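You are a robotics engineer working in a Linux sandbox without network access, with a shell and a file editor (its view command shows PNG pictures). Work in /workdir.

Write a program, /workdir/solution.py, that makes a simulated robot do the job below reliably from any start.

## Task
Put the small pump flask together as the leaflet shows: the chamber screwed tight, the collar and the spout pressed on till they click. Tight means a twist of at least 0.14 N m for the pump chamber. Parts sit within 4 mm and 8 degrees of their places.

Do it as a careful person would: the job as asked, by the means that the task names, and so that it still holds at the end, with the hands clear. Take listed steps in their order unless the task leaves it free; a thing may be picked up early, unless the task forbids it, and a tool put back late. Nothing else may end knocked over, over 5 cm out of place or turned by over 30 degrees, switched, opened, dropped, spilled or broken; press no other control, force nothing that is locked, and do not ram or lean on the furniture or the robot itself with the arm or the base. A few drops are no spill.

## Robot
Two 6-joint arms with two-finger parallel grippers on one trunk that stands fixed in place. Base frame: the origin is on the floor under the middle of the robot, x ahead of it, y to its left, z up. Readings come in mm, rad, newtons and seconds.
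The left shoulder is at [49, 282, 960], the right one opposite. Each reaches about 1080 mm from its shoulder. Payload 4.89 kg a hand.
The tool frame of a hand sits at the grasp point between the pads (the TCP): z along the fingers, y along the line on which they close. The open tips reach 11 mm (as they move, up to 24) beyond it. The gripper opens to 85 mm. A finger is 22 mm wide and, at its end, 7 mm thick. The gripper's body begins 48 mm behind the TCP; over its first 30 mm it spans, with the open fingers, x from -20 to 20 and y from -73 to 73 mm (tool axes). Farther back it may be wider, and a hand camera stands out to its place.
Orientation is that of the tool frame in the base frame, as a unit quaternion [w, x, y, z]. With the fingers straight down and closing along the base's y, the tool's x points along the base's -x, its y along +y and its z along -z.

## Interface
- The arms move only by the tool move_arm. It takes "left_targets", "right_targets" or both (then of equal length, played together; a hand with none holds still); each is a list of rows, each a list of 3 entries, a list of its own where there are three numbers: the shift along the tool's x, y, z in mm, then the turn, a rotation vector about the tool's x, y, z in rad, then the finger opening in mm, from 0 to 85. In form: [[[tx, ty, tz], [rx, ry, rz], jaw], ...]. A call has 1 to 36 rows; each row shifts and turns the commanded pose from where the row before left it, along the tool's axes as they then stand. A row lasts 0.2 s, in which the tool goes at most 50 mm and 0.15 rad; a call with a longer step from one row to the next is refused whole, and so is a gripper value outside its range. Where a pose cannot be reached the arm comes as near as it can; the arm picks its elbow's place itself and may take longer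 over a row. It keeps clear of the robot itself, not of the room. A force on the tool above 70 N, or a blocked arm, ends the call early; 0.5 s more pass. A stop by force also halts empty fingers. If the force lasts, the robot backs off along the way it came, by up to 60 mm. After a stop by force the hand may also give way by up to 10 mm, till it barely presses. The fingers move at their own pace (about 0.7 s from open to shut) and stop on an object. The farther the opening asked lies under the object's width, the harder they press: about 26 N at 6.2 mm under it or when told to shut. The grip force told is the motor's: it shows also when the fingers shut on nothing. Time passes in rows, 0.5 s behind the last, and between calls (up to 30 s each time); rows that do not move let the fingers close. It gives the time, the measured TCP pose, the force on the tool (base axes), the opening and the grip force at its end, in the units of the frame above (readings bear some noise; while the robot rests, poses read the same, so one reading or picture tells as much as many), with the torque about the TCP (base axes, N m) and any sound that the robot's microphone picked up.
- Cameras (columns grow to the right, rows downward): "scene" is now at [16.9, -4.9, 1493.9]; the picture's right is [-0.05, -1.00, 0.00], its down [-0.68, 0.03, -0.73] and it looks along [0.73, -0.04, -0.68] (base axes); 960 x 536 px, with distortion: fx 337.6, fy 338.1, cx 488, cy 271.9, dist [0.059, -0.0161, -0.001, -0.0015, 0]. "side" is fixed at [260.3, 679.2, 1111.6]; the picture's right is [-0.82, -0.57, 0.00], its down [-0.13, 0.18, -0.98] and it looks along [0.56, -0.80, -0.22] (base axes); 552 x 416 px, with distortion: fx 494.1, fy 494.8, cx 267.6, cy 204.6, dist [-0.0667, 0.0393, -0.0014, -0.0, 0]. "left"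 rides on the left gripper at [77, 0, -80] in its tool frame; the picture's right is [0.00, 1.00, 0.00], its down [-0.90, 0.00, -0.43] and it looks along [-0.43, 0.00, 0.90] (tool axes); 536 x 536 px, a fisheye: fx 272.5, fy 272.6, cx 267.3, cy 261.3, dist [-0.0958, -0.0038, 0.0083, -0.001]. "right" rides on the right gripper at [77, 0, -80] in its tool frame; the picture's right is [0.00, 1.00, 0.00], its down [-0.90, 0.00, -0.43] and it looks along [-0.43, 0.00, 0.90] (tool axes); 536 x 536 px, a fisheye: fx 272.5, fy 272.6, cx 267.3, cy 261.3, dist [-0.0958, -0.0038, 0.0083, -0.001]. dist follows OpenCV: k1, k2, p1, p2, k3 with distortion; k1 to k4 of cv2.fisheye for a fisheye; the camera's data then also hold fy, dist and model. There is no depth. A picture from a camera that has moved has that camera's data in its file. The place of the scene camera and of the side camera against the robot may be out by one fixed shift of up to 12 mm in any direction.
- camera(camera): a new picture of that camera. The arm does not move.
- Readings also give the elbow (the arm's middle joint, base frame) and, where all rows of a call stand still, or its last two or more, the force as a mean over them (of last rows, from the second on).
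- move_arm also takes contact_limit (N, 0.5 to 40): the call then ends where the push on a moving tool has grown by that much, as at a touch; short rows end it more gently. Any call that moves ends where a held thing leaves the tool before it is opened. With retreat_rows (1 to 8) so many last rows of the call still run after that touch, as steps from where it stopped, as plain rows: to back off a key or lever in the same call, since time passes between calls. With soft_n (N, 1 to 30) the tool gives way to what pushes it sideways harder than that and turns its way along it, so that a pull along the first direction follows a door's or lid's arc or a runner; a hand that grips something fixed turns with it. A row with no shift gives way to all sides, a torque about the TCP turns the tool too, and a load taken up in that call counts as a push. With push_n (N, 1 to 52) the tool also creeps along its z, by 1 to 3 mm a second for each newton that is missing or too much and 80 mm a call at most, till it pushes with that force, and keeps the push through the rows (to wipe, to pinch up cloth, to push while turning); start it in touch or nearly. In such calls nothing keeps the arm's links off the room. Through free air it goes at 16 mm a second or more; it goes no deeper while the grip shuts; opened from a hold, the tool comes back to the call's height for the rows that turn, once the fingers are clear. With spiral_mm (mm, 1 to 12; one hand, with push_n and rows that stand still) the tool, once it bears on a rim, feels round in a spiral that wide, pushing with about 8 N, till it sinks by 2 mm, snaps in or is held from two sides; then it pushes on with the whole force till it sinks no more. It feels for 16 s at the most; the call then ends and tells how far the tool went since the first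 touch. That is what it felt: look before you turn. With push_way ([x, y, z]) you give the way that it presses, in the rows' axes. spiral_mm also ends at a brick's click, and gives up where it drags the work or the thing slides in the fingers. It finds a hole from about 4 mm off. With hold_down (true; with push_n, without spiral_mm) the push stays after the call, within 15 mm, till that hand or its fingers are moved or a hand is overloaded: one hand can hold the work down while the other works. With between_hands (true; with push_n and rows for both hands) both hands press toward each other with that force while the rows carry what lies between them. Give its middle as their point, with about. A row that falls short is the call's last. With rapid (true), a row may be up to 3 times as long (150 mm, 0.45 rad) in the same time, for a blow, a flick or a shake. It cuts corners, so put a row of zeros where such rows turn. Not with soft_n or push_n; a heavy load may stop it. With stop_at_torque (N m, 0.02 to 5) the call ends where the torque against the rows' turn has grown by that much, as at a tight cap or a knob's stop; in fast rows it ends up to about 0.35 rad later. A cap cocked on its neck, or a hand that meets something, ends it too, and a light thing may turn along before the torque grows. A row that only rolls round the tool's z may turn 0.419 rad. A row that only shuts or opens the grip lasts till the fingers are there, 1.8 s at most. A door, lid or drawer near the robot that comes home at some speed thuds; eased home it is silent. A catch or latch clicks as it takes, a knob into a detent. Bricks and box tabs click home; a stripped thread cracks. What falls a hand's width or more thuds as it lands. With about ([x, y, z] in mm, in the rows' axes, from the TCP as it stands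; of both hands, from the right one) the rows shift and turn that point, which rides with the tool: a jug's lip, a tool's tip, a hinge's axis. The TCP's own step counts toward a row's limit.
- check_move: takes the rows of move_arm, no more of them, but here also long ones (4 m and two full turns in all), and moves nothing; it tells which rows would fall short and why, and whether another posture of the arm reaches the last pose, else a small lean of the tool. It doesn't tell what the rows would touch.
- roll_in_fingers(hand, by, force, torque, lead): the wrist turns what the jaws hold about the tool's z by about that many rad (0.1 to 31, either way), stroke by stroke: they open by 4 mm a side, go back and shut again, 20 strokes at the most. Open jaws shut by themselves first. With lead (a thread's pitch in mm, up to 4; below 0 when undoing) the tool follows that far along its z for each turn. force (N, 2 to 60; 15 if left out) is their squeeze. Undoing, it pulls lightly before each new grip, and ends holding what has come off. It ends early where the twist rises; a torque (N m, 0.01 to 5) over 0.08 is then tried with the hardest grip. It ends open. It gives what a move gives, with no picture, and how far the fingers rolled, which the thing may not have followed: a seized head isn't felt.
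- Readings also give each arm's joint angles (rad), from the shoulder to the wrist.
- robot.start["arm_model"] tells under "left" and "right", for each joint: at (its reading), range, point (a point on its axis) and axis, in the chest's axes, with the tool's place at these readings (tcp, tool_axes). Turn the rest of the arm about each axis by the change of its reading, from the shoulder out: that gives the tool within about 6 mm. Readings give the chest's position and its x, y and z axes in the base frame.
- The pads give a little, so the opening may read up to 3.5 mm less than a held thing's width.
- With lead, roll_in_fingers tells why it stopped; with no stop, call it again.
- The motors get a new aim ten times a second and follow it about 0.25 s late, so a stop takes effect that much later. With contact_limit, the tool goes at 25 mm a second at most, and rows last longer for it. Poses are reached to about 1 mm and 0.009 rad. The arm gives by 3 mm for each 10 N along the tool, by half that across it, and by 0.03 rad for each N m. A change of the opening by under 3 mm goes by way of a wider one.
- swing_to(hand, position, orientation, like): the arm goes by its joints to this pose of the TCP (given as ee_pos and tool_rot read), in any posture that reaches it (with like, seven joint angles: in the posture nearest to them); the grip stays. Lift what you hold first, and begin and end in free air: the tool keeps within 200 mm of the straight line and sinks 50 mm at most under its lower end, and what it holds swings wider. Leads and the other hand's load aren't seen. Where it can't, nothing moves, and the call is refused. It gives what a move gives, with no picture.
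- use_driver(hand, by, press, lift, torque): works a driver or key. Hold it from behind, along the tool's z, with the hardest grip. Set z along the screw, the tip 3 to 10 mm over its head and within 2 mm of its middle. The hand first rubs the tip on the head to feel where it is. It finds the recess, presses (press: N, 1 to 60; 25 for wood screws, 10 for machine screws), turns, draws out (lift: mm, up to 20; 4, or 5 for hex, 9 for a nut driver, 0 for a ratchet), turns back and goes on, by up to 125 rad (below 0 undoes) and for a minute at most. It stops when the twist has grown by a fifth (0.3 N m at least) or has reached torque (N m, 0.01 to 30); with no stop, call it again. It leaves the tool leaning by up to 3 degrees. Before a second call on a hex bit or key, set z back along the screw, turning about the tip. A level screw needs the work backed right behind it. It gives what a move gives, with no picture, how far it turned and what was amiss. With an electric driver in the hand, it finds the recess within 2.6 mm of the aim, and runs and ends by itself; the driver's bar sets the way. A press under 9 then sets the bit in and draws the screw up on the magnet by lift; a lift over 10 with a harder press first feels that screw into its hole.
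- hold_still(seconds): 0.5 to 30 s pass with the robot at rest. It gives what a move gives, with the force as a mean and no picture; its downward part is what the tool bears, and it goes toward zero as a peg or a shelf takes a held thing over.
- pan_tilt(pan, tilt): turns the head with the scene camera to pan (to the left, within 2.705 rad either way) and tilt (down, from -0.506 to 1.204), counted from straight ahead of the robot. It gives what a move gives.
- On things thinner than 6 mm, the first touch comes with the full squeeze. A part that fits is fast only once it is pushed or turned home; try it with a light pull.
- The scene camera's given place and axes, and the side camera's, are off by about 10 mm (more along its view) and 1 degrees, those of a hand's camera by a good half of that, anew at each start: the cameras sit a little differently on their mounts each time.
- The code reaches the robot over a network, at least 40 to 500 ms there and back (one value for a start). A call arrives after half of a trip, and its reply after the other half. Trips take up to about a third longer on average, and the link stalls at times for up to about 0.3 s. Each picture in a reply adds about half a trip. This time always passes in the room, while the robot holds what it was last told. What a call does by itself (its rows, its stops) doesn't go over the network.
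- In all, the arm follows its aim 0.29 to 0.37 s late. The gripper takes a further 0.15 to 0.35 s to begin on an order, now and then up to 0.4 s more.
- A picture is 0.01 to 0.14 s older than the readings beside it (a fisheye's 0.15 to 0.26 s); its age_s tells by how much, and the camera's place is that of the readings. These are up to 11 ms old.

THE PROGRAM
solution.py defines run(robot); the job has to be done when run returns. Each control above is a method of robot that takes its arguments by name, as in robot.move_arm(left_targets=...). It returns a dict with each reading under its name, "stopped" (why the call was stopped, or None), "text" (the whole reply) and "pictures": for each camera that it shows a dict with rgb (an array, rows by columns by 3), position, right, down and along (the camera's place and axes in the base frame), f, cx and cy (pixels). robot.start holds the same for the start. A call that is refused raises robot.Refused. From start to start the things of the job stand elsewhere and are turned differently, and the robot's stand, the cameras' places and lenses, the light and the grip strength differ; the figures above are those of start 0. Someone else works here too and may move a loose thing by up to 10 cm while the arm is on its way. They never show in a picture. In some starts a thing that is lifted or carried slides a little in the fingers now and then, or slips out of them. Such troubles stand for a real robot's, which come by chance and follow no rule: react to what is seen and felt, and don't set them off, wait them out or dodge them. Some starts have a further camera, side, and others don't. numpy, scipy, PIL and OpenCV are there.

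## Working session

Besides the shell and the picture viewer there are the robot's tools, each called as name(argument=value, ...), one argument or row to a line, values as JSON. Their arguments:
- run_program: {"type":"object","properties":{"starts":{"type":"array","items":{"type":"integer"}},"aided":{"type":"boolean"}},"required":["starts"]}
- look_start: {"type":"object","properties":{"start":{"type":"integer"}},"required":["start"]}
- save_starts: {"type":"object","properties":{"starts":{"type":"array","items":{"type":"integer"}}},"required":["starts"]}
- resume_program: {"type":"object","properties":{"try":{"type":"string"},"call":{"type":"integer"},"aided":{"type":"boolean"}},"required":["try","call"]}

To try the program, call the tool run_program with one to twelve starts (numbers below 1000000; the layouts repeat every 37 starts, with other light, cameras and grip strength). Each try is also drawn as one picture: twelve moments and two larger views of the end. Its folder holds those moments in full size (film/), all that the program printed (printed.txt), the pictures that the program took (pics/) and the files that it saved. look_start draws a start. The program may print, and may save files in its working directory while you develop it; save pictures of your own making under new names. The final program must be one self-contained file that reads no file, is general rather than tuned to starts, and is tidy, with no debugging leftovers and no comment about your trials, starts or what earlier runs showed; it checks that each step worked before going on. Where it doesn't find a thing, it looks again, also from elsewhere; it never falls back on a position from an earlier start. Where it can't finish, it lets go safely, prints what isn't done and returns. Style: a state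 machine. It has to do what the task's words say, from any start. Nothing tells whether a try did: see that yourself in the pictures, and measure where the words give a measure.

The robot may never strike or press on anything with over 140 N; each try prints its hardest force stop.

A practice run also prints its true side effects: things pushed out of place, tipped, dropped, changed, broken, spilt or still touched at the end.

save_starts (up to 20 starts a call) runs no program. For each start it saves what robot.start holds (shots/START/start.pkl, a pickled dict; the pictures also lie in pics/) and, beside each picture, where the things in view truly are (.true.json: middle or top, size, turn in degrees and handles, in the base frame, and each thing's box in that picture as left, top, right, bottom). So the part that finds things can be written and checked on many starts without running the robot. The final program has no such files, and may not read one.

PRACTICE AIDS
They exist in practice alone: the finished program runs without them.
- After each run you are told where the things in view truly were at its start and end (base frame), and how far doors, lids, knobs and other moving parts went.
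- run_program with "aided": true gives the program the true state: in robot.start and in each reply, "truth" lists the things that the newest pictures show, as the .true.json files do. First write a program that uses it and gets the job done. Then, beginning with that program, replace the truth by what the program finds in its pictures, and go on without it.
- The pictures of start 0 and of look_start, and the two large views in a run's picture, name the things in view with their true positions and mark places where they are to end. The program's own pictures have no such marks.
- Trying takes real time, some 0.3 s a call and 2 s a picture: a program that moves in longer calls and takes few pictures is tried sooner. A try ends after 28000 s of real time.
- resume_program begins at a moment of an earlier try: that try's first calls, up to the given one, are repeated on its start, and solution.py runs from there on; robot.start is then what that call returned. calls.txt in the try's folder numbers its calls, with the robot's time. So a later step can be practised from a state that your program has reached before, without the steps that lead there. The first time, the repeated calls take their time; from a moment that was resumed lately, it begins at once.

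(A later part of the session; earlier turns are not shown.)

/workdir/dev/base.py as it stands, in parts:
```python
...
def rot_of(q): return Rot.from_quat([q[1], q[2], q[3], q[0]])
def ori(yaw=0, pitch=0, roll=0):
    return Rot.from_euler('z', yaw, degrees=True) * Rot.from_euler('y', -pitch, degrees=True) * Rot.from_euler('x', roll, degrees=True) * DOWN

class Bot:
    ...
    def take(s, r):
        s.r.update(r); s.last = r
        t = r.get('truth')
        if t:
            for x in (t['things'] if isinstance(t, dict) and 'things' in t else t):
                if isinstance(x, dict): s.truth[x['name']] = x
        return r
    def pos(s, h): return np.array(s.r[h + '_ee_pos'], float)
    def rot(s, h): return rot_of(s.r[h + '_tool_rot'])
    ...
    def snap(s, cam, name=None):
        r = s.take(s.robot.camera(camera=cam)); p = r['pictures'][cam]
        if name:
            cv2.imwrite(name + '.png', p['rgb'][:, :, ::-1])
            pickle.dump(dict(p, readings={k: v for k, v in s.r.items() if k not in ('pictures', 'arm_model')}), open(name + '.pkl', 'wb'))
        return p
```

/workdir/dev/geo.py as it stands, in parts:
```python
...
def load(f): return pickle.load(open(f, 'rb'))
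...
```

View /workdir/v/a.png

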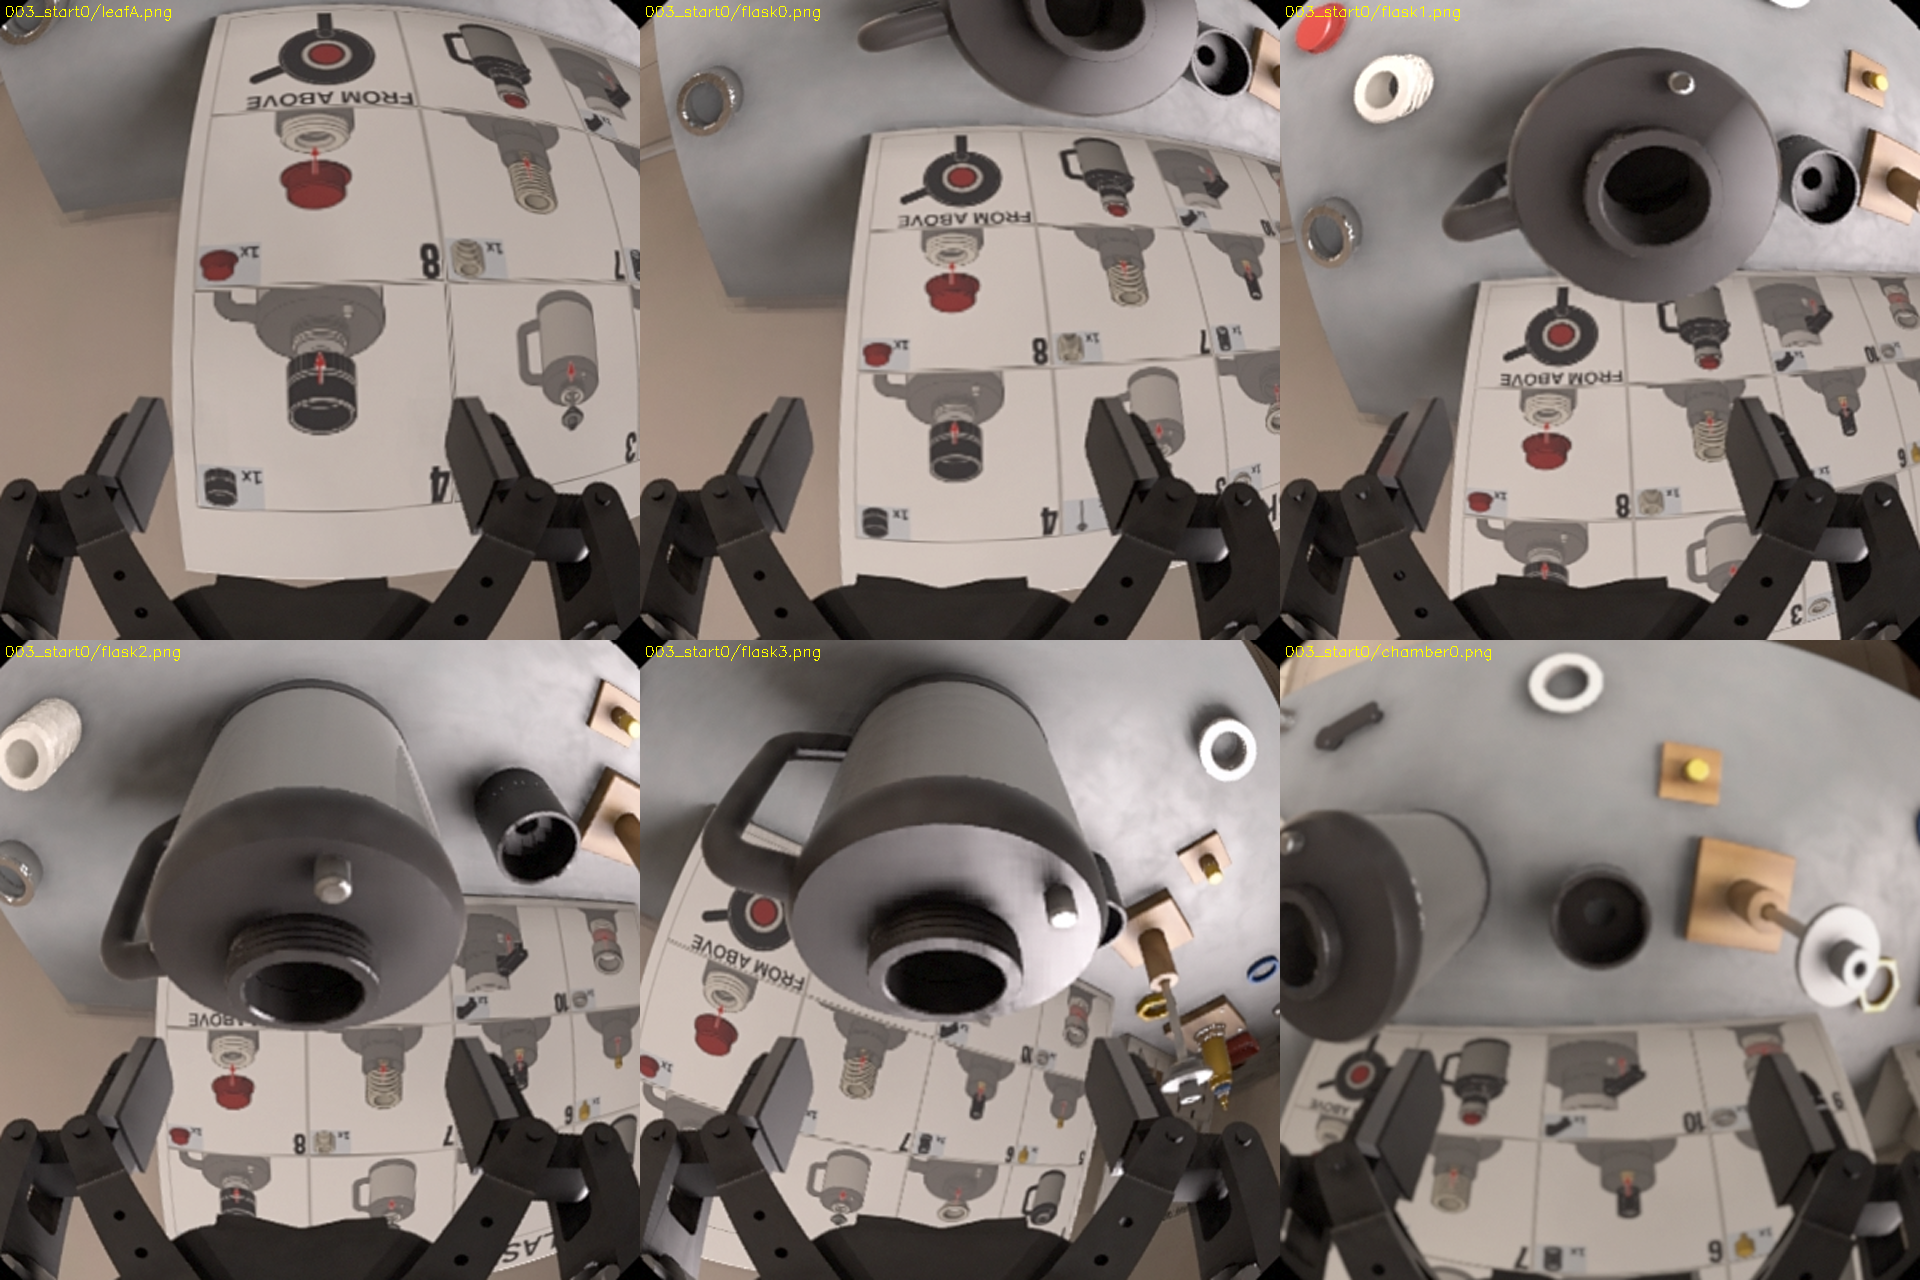

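View /workdir/v/b.png

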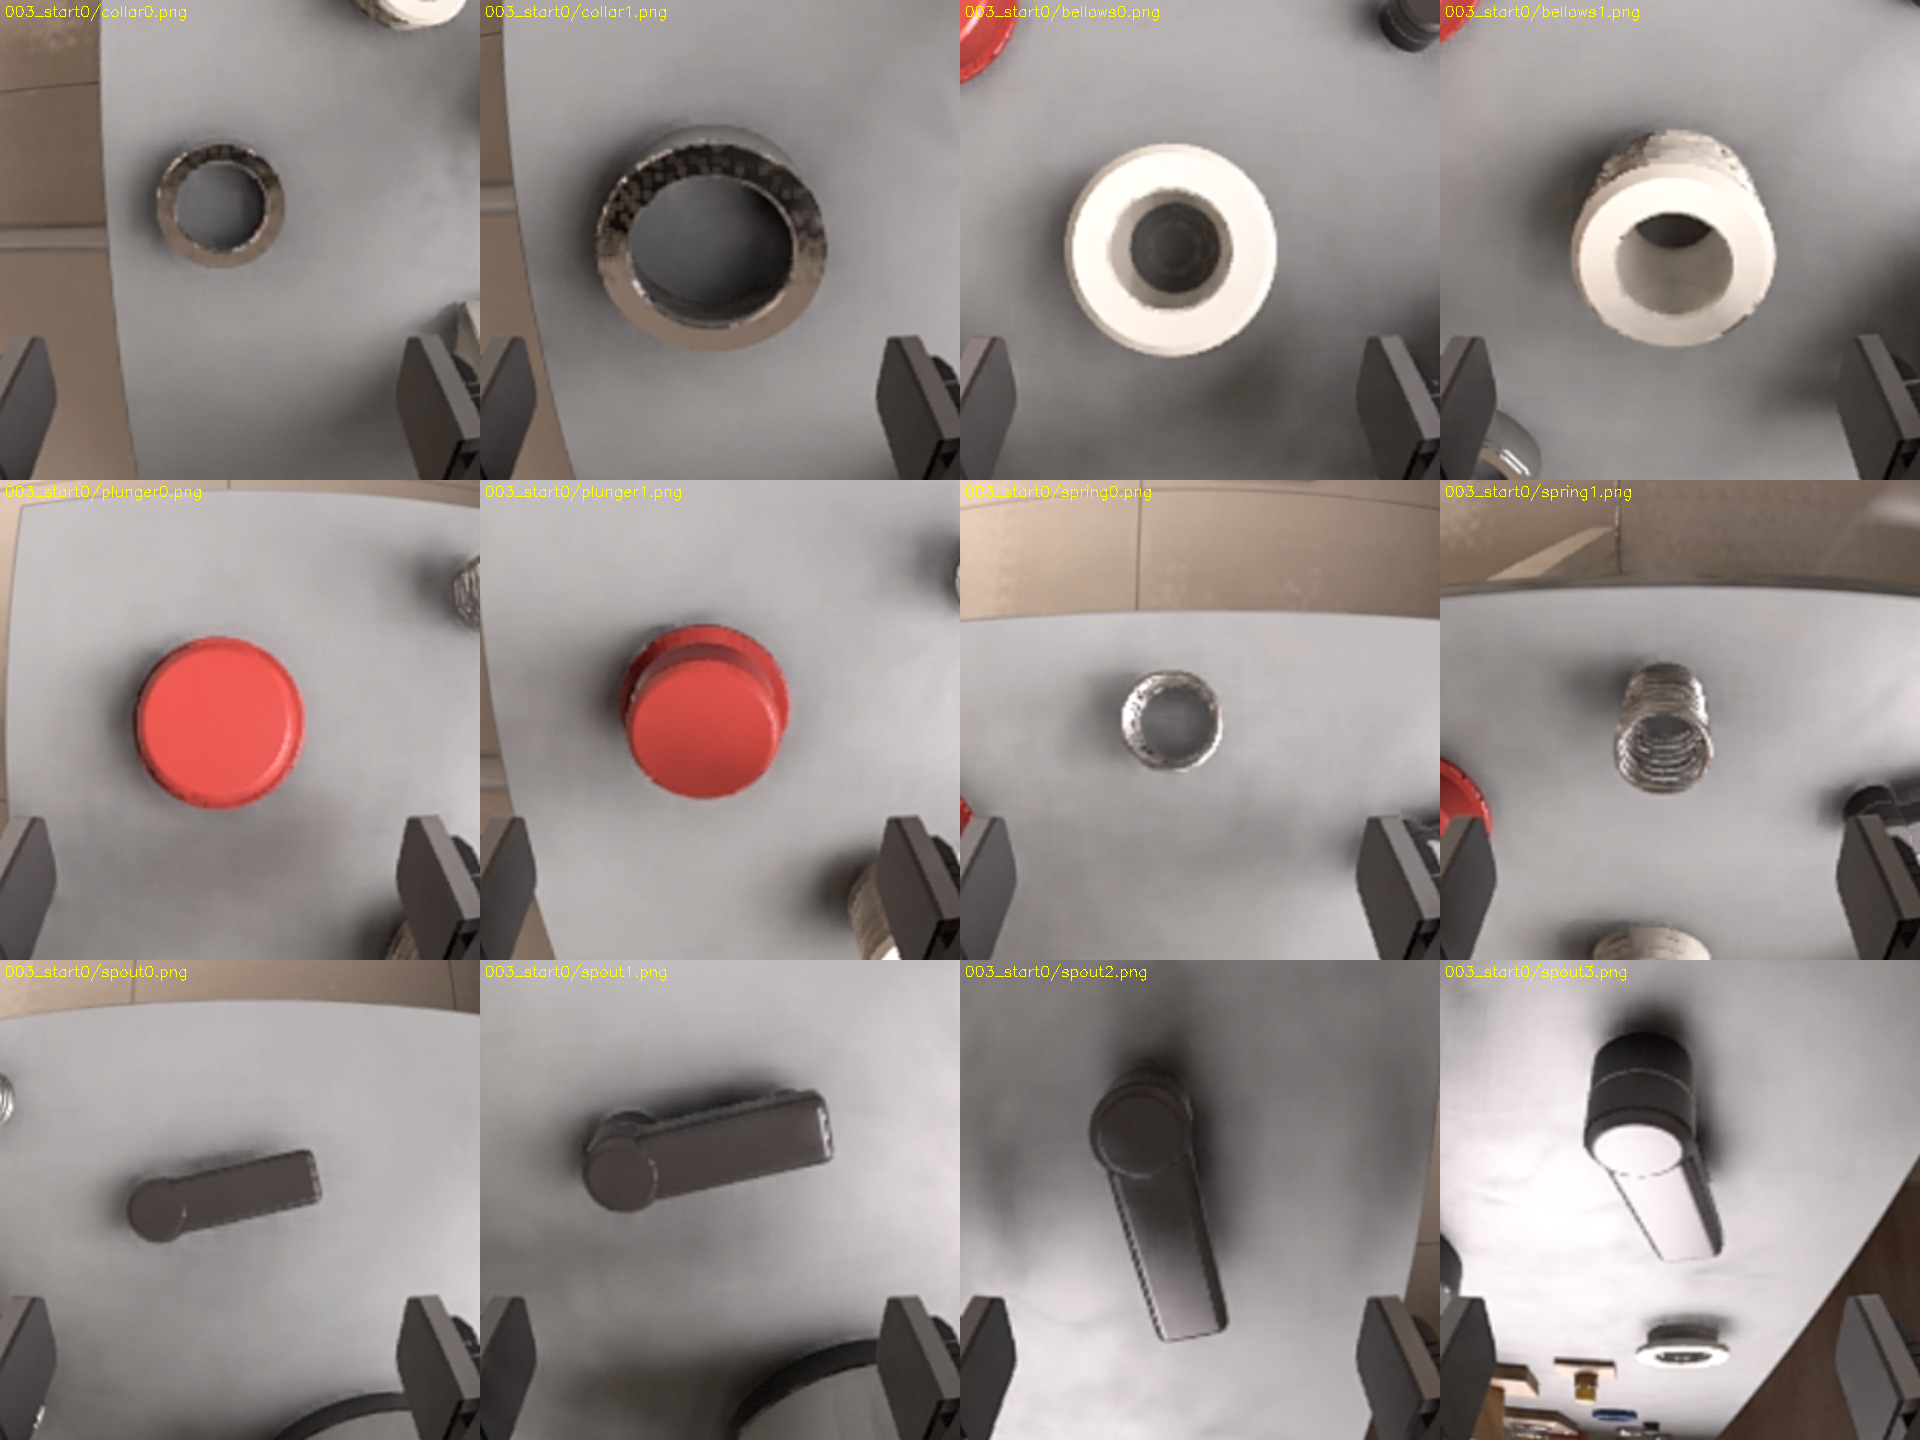

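View /workdir/v/c.png

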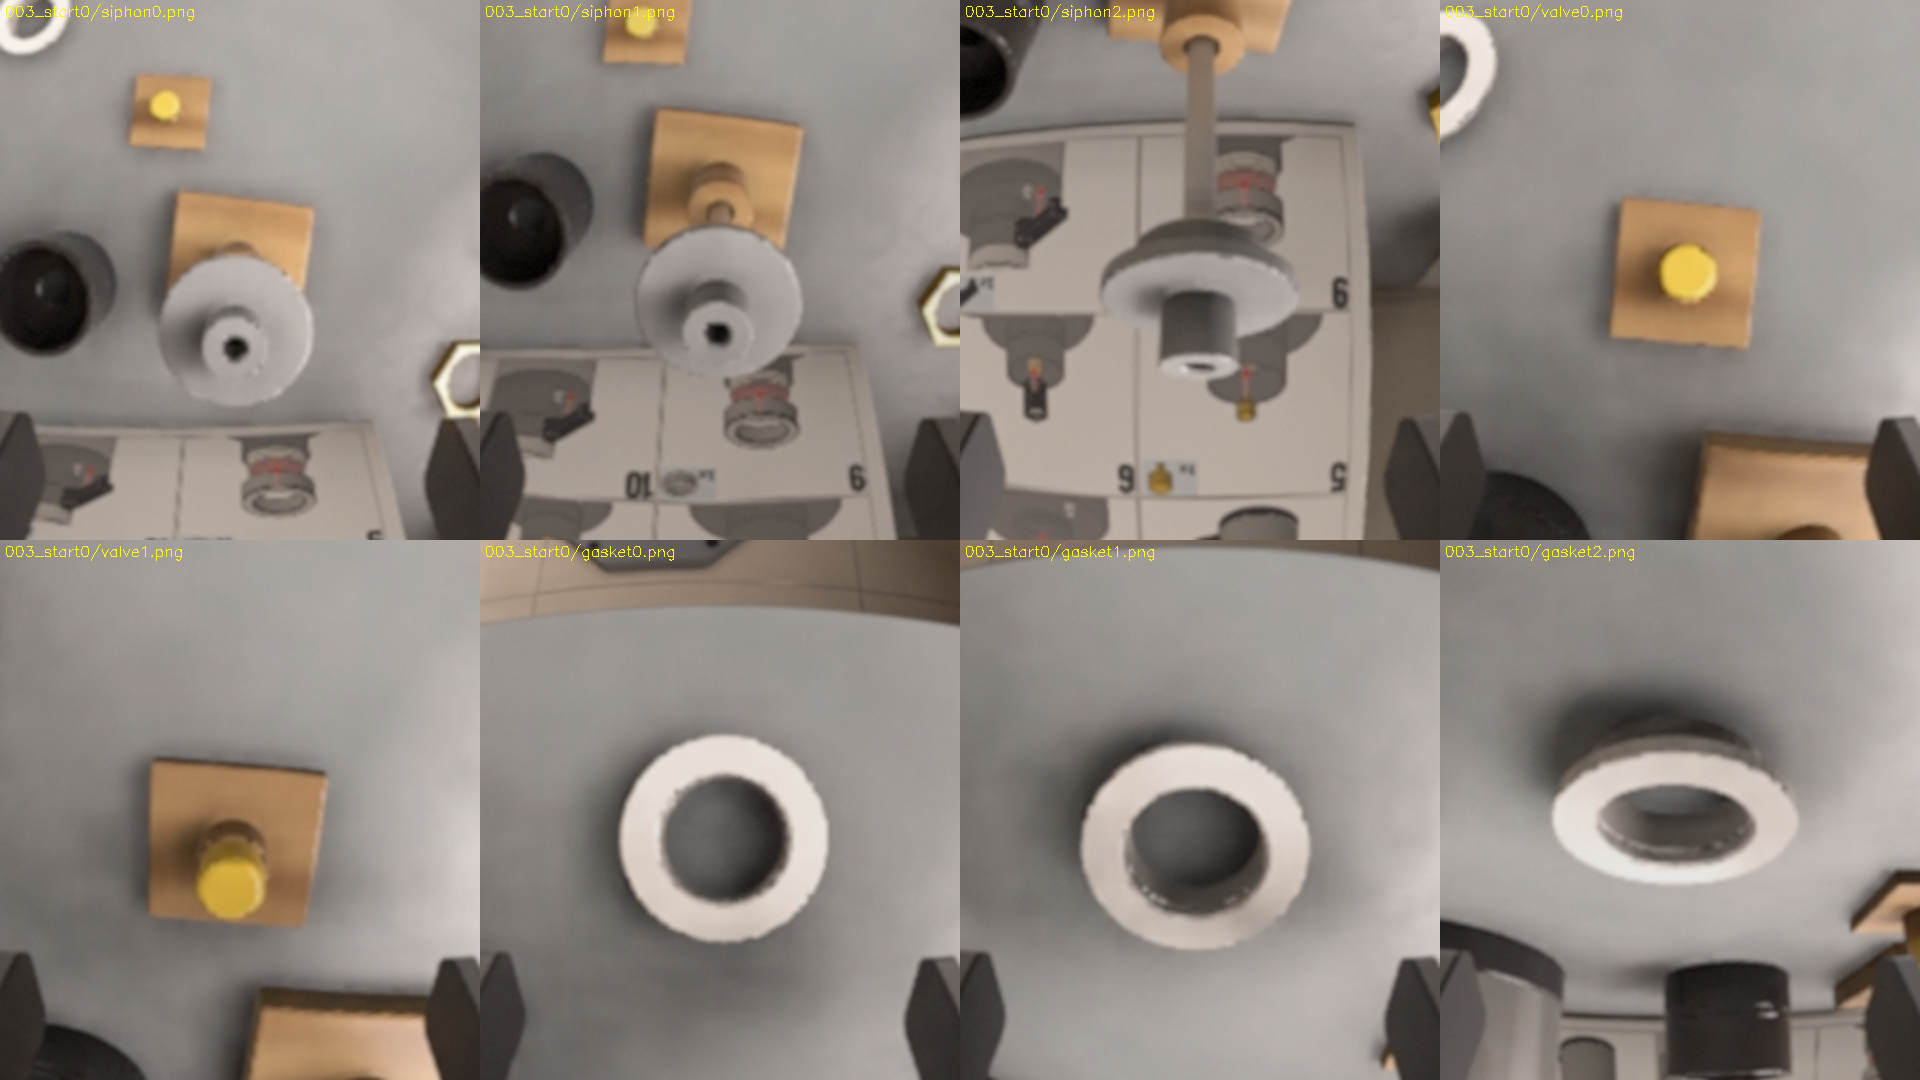

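View /workdir/runs/003_start0/film.png

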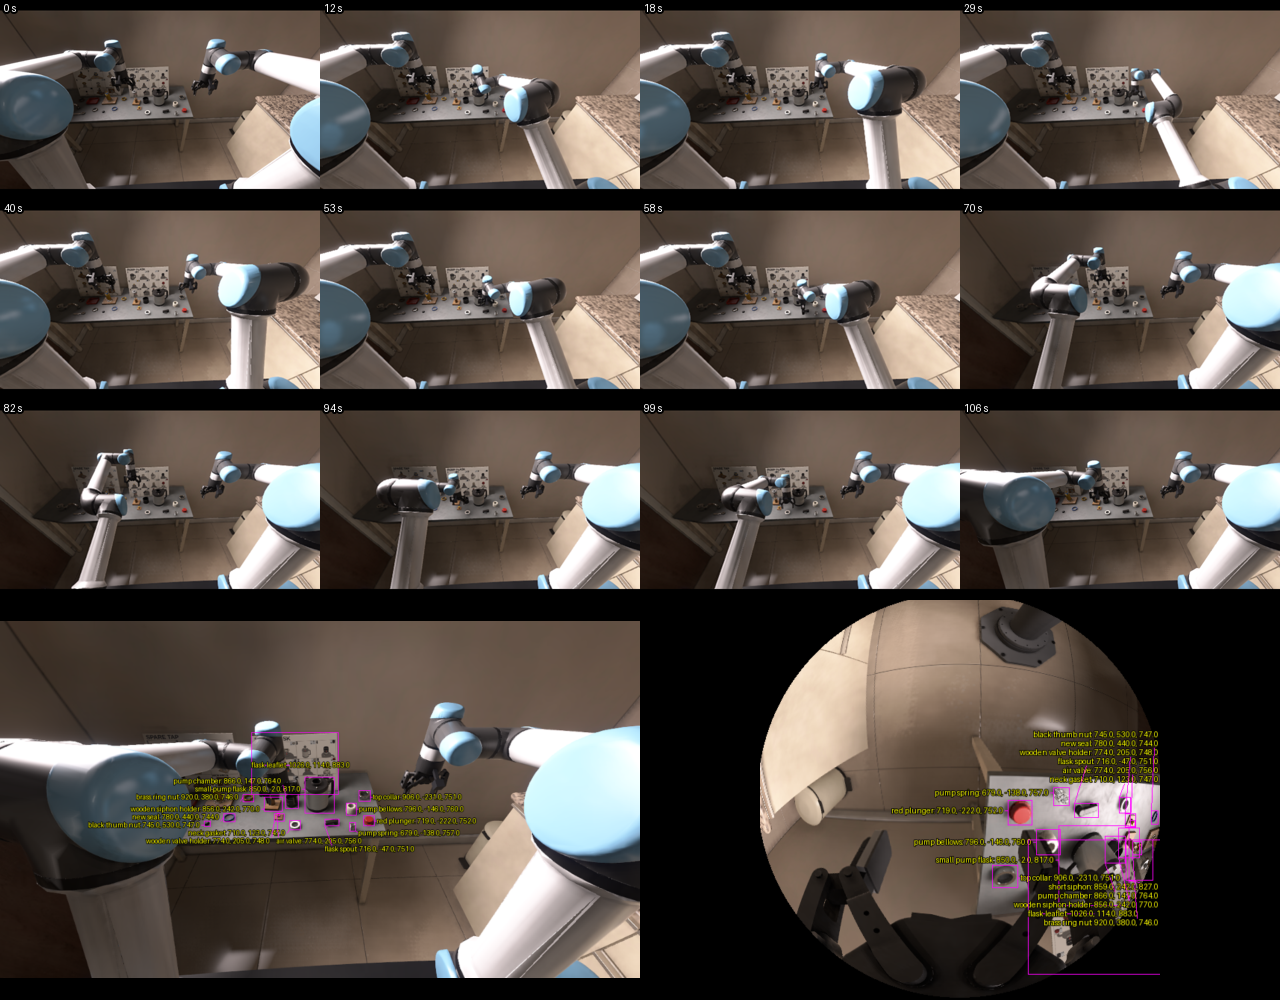

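save_starts(
  starts=[37,38,39,40,41,42,43,44],
)

```text
shots/37: start.pkl, pics/000_scene.true.json, pics/000_right.true.json, pics/000_left.true.json, pics/000_side.true.json
shots/38: start.pkl, pics/000_scene.true.json, pics/000_right.true.json, pics/000_left.true.json, pics/000_side.true.json
shots/39: start.pkl, pics/000_scene.true.json, pics/000_right.true.json, pics/000_left.true.json, pics/000_side.true.json
shots/40: start.pkl, pics/000_scene.true.json, pics/000_right.true.json, pics/000_left.true.json, pics/000_side.true.json
shots/41: start.pkl, pics/000_scene.true.json, pics/000_right.true.json, pics/000_left.true.json, pics/000_side.true.json
shots/42: start.pkl, pics/000_scene.true.json, pics/000_right.true.json, pics/000_left.true.json, pics/000_side.true.json
shots/43: start.pkl, pics/000_scene.true.json, pics/000_right.true.json, pics/000_left.true.json, pics/000_side.true.json
shots/44: start.pkl, pics/000_scene.true.json, pics/000_right.true.json, pics/000_left.true.json, pics/000_side.true.json
```

```bash
cd /workdir; cat > /tmp/a.py <<'E'
import sys,glob; sys.path.insert(0,'dev')
from geo import *
from base import *
np.set_printoptions(precision=3,suppress=True,linewidth=200)
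def show(c,r,h,tag):
    R=rot_of(r[h+'_tool_rot']);p=np.array(r[h+'_ee_pos'])
    print(tag,h,R.inv().apply(c['position']-p),R.inv().apply(c['along']),R.inv().apply(c['right']),c['f'],c['cx'],c['cy'],c['dist'],c['age_s'])
for f in sorted(glob.glob('runs/003_start0/*.pkl')):
    c=load(f);r=c['readings']
    h=min(('left','right'),key=lambda h:np.linalg.norm(c['position']-r[h+'_ee_pos']))
    show(c,r,h,f[16:])
for s in list(range(6))+[37,38]:
    d=load(f'shots/{s}/start.pkl')
    for h in('left','right'): show(d['pictures'][h],d,h,s)
E
python3 /tmp/a.py; grep -m1 -A3 "stopped in row" runs/003_start0/printed.txt; cat shots/37/pics/000_scene.true.json | head -c 900
```

```text
bellows0.pkl right [ 77.281   0.378 -79.911] [-0.433  0.001  0.901] [ 0.002  1.    -0.   ] 272.5 267.3 261.3 [-0.096 -0.004  0.008 -0.001] 0.223
bellows1.pkl right [ 76.679   0.498 -79.942] [-0.431 -0.     0.902] [-0.  1.  0.] 272.5 267.3 261.3 [-0.096 -0.004  0.008 -0.001] 0.233
chamber0.pkl left [ 75.464  -0.41  -80.39 ] [-0.431  0.001  0.902] [ 0.001  1.    -0.001] 272.5 267.3 261.3 [-0.096 -0.004  0.008 -0.001] 0.217
collar0.pkl right [ 77.248   0.692 -79.852] [-0.431 -0.     0.902] [-0.  1. -0.] 272.5 267.3 261.3 [-0.096 -0.004  0.008 -0.001] 0.233
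collar1.pkl right [ 76.719   0.386 -79.995] [-0.433  0.001  0.901] [-0.     1.    -0.001] 272.5 267.3 261.3 [-0.096 -0.004  0.008 -0.001] 0.239
flask0.pkl right [ 77.084   0.318 -80.135] [-0.432  0.     0.902] [ 0.  1. -0.] 272.5 267.3 261.3 [-0.096 -0.004  0.008 -0.001] 0.221
flask1.pkl right [ 77.143   0.488 -79.349] [-0.431  0.001  0.902] [ 0.     1.    -0.001] 272.5 267.3 261.3 [-0.096 -0.004  0.008 -0.001] 0.241
flask2.pkl right [ 76.865   0.685 -80.083] [-0.432 -0.001  0.902] [-0.     1.     0.001] 272.5 267.3 261.3 [-0.096 -0.004  0.008 -0.001] 0.224
flask3.pkl right [ 76.226   0.599 -79.803] [-0.432  0.     0.902] [0.002 1.    0.001] 272.5 267.3 261.3 [-0.096 -0.004  0.008 -0.001] 0.212
gasket0.pkl left [ 76.157  -0.214 -80.922] [-0.433 -0.     0.902] [0. 1. 0.] 272.5 267.3 261.3 [-0.096 -0.004  0.008 -0.001] 0.203
gasket1.pkl left [ 75.7    -0.011 -80.   ] [-0.433  0.001  0.902] [ 0.001  1.    -0.001] 272.5 267.3 261.3 [-0.096 -0.004  0.008 -0.001] 0.213
gasket2.pkl left [ 75.695  -0.289 -79.302] [-0.431  0.     0.902] [ 0.  1. -0.] 272.5 267.3 261.3 [-0.096 -0.004  0.008 -0.001] 0.191
leafA.pkl right [ 76.738   0.524 -79.905] [-0.432 -0.001  0.902] [-0.001  1.     0.001] 272.5 267.3 261.3 [-0.096 -0.004  0.008 -0.001] 0.23
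plunger0.pkl right [ 76.913   0.38  -80.161] [-0.432  0.     0.902] [0.001 1.    0.   ] 272.5 267.3 261.3 [-0.096 -0.004  0.008 -0.001] 0.218
plunger1.pkl right [ 76.919   0.614 -79.892] [-0.432 -0.     0.902] [-0.001  1.     0.   ] 272.5 267.3 261.3 [-0.096 -0.004  0.008 -0.001] 0.215
siphon0.pkl left [ 76.199  -0.132 -81.074] [-0.432  0.001  0.902] [ 0.001  1.    -0.001] 272.5 267.3 261.3 [-0.096 -0.004  0.008 -0.001] 0.194
siphon1.pkl left [ 75.36   -0.26  -80.049] [-0.432  0.     0.902] [0. 1. 0.] 272.5 267.3 261.3 [-0.096 -0.004  0.008 -0.001] 0.206
siphon2.pkl left [ 75.807  -0.113 -79.239] [-0.433  0.001  0.901] [-0.     1.    -0.001] 272.5 267.3 261.3 [-0.096 -0.004  0.008 -0.001] 0.194
spout0.pkl right [ 76.941   0.607 -80.097] [-0.431 -0.     0.902] [0.001 1.    0.001] 272.5 267.3 261.3 [-0.096 -0.004  0.008 -0.001] 0.233
spout1.pkl right [ 76.892   0.317 -80.311] [-0.432  0.     0.902] [ 0.  1. -0.] 272.5 267.3 261.3 [-0.096 -0.004  0.008 -0.001] 0.235
spout2.pkl right [ 76.629  -0.202 -79.962] [-0.431 -0.001  0.902] [-0.001  1.     0.001] 272.5 267.3 261.3 [-0.096 -0.004  0.008 -0.001] 0.228
spout3.pkl right [ 76.506  -0.001 -79.805] [-0.43  -0.002  0.903] [0.    1.    0.003] 272.5 267.3 261.3 [-0.096 -0.004  0.008 -0.001] 0.239
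spring0.pkl right [ 76.996   0.37  -80.079] [-0.433  0.     0.902] [0.001 1.    0.   ] 272.5 267.3 261.3 [-0.096 -0.004  0.008 -0.001] 0.216
spring1.pkl right [ 77.06    0.5   -79.846] [-0.432  0.001  0.902] [ 0.001  1.    -0.   ] 272.5 267.3 261.3 [-0.096 -0.004  0.008 -0.001] 0.214
valve0.pkl left [ 75.858  -0.373 -80.796] [-0.433  0.002  0.902] [ 0.002  1.    -0.001] 272.5 267.3 261.3 [-0.096 -0.004  0.008 -0.001] 0.218
valve1.pkl left [ 75.602   0.034 -80.088] [-0.432 -0.     0.902] [-0.  1.  0.] 272.5 267.3 261.3 [-0.096 -0.004  0.008 -0.001] 0.194
0 left [ 75.6   0.  -79.9] [-0.432  0.     0.902] [-0.001  1.    -0.   ] 272.5 267.3 261.3 [-0.096 -0.004  0.008 -0.001] 0.21
0 right [ 76.9   0.6 -80.2] [-0.432  0.     0.902] [-0.  1. -0.] 272.5 267.3 261.3 [-0.096 -0.004  0.008 -0.001] 0.238
1 left [ 77.7  -1.3 -80. ] [-0.431 -0.     0.902] [0. 1. 0.] 272.5 267.3 261.3 [-0.096 -0.004  0.008 -0.001] 0.196
1 right [ 76.3  -0.2 -79.9] [-0.431 -0.     0.903] [0. 1. 0.] 272.5 267.3 261.3 [-0.096 -0.004  0.008 -0.001] 0.233
2 left [ 78.    0.5 -80. ] [-0.432 -0.002  0.902] [-0.002  1.     0.002] 272.5 267.3 261.3 [-0.096 -0.004  0.008 -0.001] 0.199
2 right [ 77.2  -0.5 -79.9] [-0.432 -0.002  0.902] [-0.001  1.     0.001] 272.5 267.3 261.3 [-0.096 -0.004  0.008 -0.001] 0.245
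3 left [ 77.5  -0.7 -80.1] [-0.43  -0.     0.903] [-0.002  1.    -0.001] 272.5 267.3 261.3 [-0.096 -0.004  0.008 -0.001] 0.199
3 right [ 76.799  -0.354 -80.2  ] [-0.43   0.001  0.903] [ 0.     1.    -0.001] 272.5 267.3 261.3 [-0.096 -0.004  0.008 -0.001] 0.247
4 left [ 75.5  -0.6 -80.2] [-0.432 -0.001  0.902] [-0.001  1.     0.001] 272.5 267.3 261.3 [-0.096 -0.004  0.008 -0.001] 0.191
4 right [ 76.8   0.8 -80.1] [-0.431 -0.001  0.902] [-0.001  1.     0.   ] 272.5 267.3 261.3 [-0.096 -0.004  0.008 -0.001] 0.17
5 left [ 77.4  -1.  -79.9] [-0.43  -0.001  0.903] [-0.001  1.     0.001] 272.5 267.3 261.3 [-0.096 -0.004  0.008 -0.001] 0.239
5 right [ 76.5    -0.053 -80.1  ] [-0.431  0.     0.902] [0.001 1.    0.   ] 272.5 267.3 261.3 [-0.096 -0.004  0.008 -0.001] 0.179
37 left [ 76.6  -0.5 -79.9] [-0.43  -0.001  0.903] [0.001 1.    0.001] 272.5 267.3 261.3 [-0.096 -0.004  0.008 -0.001] 0.242
37 right [ 76.8   0.1 -80.1] [-0.43  -0.001  0.903] [0.001 1.    0.001] 272.5 267.3 261.3 [-0.096 -0.004  0.008 -0.001] 0.189
38 left [ 77.1   1.3 -79.9] [-0.431  0.001  0.902] [-0.002  1.    -0.002] 272.5 267.3 261.3 [-0.096 -0.004  0.008 -0.001] 0.19
38 right [ 77.6  -0.1 -79.8] [-0.431  0.001  0.902] [-0.002  1.    -0.002] 272.5 267.3 261.3 [-0.096 -0.004  0.008 -0.001] 0.207
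[51.1] right go [750.4 -47.  796. ] -> [747.5, -45.8, 820.1] F [-3.3, -0.9, 3.9] T [0.14, -0.55, -0.07] w 85.3 g 0.1 stop stopped in row 6 (right hand): the force on the tool passed its limit at 70 N (the readings are from after the stop); the commanded pose is now the measured one snd None
[53.0] right go [745.5 -47.  780.2] -> [749.2, -49.0, 795.1] F [1.2, -7.2, 28.9] T [1.0, -1.27, -0.38] w 85.3 g 0.0 stop None snd None
[54.4] right go [696. -47. 801.] -> [693.6, -46.5, 792.4] F [-4.3, -5.5, 11.7] T [0.54, -0.99, -0.15] w 85.3 g 0.2 stop None snd None
[58.0] right go [716.  -21.8 779.2] -> [712.1, -20.9, 773.8] F [0.5, -0.1, -0.8] T [0.06, 0.01, -0.06] w 85.3 g 0.1 stop None snd None
{"time_s": 0.0, "things": [{"name": "small pump flask", "centre": [844.0, -4.0, 817.0], "size": [149.0, 112.0, 154.0], "yaw": -101.0, "tilt": 0, "foot_top_z": [740.0, 894.0], "box": [423, 211, 486, 283]}, {"name": "neck gasket", "centre": [710.0, 123.0, 747.0], "size": [48.0, 48.0, 14.0], "yaw": -116.0, "tilt": 0, "foot_top_z": [740.0, 754.0], "box": [393, 300, 415, 317]}, {"name": "short siphon", "centre": [855.0, 241.0, 827.0], "size": [42.0, 42.0, 146.0], "yaw": -97.0, "tilt": 0, "foot_top_z": [754.0, 900.0], "box": [338, 218, 357, 255]}, {"name": "air valve", "centre": [774.0, 205.0, 756.0], "size": [14.0, 14.0, 19.0], "yaw": -95.0, "tilt": 0, "foot_top_z": [747.0, 766.0], "box": [367, 285, 373, 291]}, {"name": "pump spring", "centre": [679.0, -138.0, 757.0], "size": [24.0, 24.0, 35.0], "yaw": -105.0, "tilt": 0, "foot_top_z": [740.0, 775.0], "box": [513, 300, 525, 317]}, {"name": "pu
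```

```bash
cd /workdir; cat dev/base.py > solution.py; cat >> solution.py <<'E'
def run(robot):
    np.set_printoptions(precision=2, suppress=True)
    b = Bot(robot)
    h = 'left'
    cp, cR = b.pos(h), b.rot(h)
    def mv(p, R, rest=0, step=45, **kw):
        nonlocal cp, cR
        rows = b.rows(cp, cR, p, R, 85, step) + [[[0,0,0],[0,0,0],85.]] * rest
        t = b.r['clock']
        r = b.take(robot.move_arm(left_targets=rows, **kw))
        cp, cR = np.array(p, float), R
        print(len(rows), 'dt %.1f' % (r['clock'] - t), cp, 'err', b.pos(h) - cp, 'rot err', np.degrees((b.rot(h) * cR.inv()).as_rotvec()), r['stopped'], [k for k in r if k not in robot.start], r['text'][:r['text'].find('clock')])
    R = ori(-26, 20)
    mv([800, 100, 1000], R)
    b.take(robot.hold_still(seconds=1)); print(b.pos(h) - cp, b.last['text'])
    b.snap(h); print(b.pos(h) - cp)
    for d in ([0,0,0],[0,0,0],[0.5,0,0],[0.5,0,0],[0.5,0,0],[-0.5,0,0],[-0.5,0,0],[-0.5,0,0],[0,0.5,0],[0,0.5,0],[0,-1,0],[0,0,-2],[0,0,-5],[0,0,-10],[0,0,-20],[0,0,20],[0,0,-20],[0,0,20],[3,0,0],[0,3,0],[-3,0,0],[0,-3,0]):
        mv(cp + d, R)
    for k in range(4):
        mv([700, 200, 1000], ori(0,0)); mv([800, 100, 1000], R)
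    mv([800, 100, 980], R, contact_limit=3)
    mv([800, 100, 1000], R, step=2)
    mv([800, 100, 980], R, step=2)
    for x in (850, 900, 930, 960):
        mv([x, 10, 1040], R)
    print(robot.check_move(left_targets=[[[0,0,100],[0,0,0],85]]))
    print(robot.check_move(left_targets=[[[-200,0,0],[0,0,0],85]]))
E
```

```text
(no output)
```

run_program(
  starts=[0],
  aided=true,
)

```text
start 0: the program ran to its end; ended at 52 s after 42 calls; force stops 0; side effects: none; picture: runs/005_start0/film.png
truly, at the start (base frame, mm): small pump flask middle [844.0, -4.0, 817.0], turned -101.0 degrees; neck gasket middle [710.0, 123.0, 747.0], turned -116.0 degrees; short siphon middle [855.0, 241.0, 827.0], turned -97.0 degrees; air valve middle [774.0, 205.0, 756.0], turned -95.0 degrees; pump spring middle [679.0, -138.0, 757.0], turned -105.0 degrees; pump bellows middle [796.0, -146.0, 760.0], turned -105.0 degrees; red plunger middle [719.0, -222.0, 752.0], turned -112.0 degrees; pump chamber middle [866.0, 147.0, 764.0], turned -83.0 degrees; top collar middle [906.0, -231.0, 751.0], turned -118.0 degrees; flask spout middle [716.0, -47.0, 751.0], turned -168.0 degrees; wooden valve holder middle [774.0, 205.0, 748.0], turned -95.0 degrees; wooden siphon holder middle [855.0, 241.0, 770.0], turned -97.0 degrees; new seal middle [780.0, 440.0, 744.0], turned 180.0 degrees; black thumb nut middle [745.0, 530.0, 747.0], turned 180.0 degrees; brass ring nut middle [920.0, 380.0, 746.0], turned 180.0 degrees; flask leaflet middle [1026.0, 114.0, 883.0], turned -87.0 degrees
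truly, at the end (base frame, mm): small pump flask middle [844.0, -4.0, 817.0], turned -101.0 degrees; neck gasket middle [710.0, 123.0, 747.0], turned -116.0 degrees; short siphon middle [855.0, 241.0, 827.0], turned -97.0 degrees; air valve middle [774.0, 205.0, 756.0], turned -95.0 degrees; pump spring middle [679.0, -138.0, 757.0], turned -105.0 degrees; pump bellows middle [796.0, -146.0, 760.0], turned -105.0 degrees; red plunger middle [719.0, -222.0, 752.0], turned -112.0 degrees; pump chamber middle [866.0, 147.0, 764.0], turned -83.0 degrees; top collar middle [906.0, -231.0, 751.0], turned -118.0 degrees; flask spout middle [716.0, -47.0, 751.0], turned -168.0 degrees; flask leaflet middle [1026.0, 114.0, 883.0], turned -87.0 degrees; wooden siphon holder middle [855.0, 241.0, 770.0], turned -97.0 degrees; wooden valve holder middle [774.0, 205.0, 748.0], turned -95.0 degrees
, 60.0], 'yaw': -97.0, 'tilt': 0, 'foot_top_z': [740.0, 800.0]}, {'name': 'wooden valve holder', 'centre': [774.0, 205.0, 748.0], 'size': [40.0, 40.0, 16.0], 'yaw': -95.0, 'tilt': 0, 'foot_top_z': [740.0, 756.0]}], 'pictures': {}}
{'stopped': None, 'text': 'left hand would fall short: row 1 (row 1: joint 3 at its end (1 is at the shoulder); short by 199.0 mm and 0.0 rad; no clear posture reaches the last pose from here)', 'left hand would fall short': 'row 1 (row 1: joint 3 at its end (1 is at the shoulder); short by 199.0 mm and 0.0 rad; no clear posture reaches the last pose from here)', 'truth': [{'name': 'small pump flask', 'centre': [844.0, -4.0, 817.0], 'size': [149.0, 112.0, 154.0], 'yaw': -101.0, 'tilt': 0, 'foot_top_z': [740.0, 894.0]}, {'name': 'neck gasket', 'centre': [710.0, 123.0, 747.0], 'size': [48.0, 48.0, 14.0], 'yaw': -116.0, 'tilt': 0, 'foot_top_z': [740.0, 754.0]}, {'name':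 'short siphon', 'centre': [855.0, 241.0, 827.0], 'size': [42.0, 42.0, 146.0], 'yaw': -97.0, 'tilt': 0, 'foot_top_z': [754.0, 900.0]}, {'name': 'air valve', 'centre': [774.0, 205.0, 756.0], 'size': [14.0, 14.0, 19.0], 'yaw': -95.0, 'tilt': 0, 'foot_top_z': [747.0, 766.0]}, {'name': 'pump spring', 'centre': [679.0, -138.0, 757.0], 'size': [24.0, 24.0, 35.0], 'yaw': -105.0, 'tilt': 0, 'foot_top_z': [740.0, 775.0]}, {'name': 'pump bellows', 'centre': [796.0, -146.0, 760.0], 'size': [49.0, 49.0, 40.0], 'yaw': -105.0, 'tilt': 0, 'foot_top_z': [740.0, 780.0]}, {'name': 'red plunger', 'centre': [719.0, -222.0, 752.0], 'size': [48.0, 48.0, 24.0], 'yaw': -112.0, 'tilt': 0, 'foot_top_z': [740.0, 764.0]}, {'name': 'pump chamber', 'centre': [866.0, 147.0, 764.0], 'size': [58.0, 58.0, 49.0], 'yaw': -83.0, 'tilt': 0, 'foot_top_z': [740.0, 789.0]}, {'name': 'top collar', 'centre': [906.0, -231.0, 751.0], 'size': [58.0, 58.0, 22.0], 'yaw': -118.0, 'tilt': 0, 'foot_top_z': [740.0, 762.0]}, {'name': 'flask spout', 'centre': [716.0, -47.0, 751.0], 'size': [21.0, 62.0, 22.0], 'yaw': -168.0, 'tilt': 0, 'foot_top_z': [740.0, 762.0]}, {'name': 'flask leaflet', 'centre': [1026.0, 114.0, 883.0], 'size': [420.0, 145.0, 287.0], 'yaw': -87.0, 'tilt': 0, 'foot_top_z': [740.0, 1027.0]}, {'name': 'wooden siphon holder', 'centre': [855.0, 241.0, 770.0], 'size': [70.0, 70.0, 60.0], 'yaw': -97.0, 'tilt': 0, 'foot_top_z': [740.0, 800.0]}, {'name': 'wooden valve holder', 'centre': [774.0, 205.0, 748.0], 'size': [40.0, 40.0, 16.0], 'yaw': -95.0, 'tilt': 0, 'foot_top_z': [740.0, 756.0]}], 'pictures': {}}
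```

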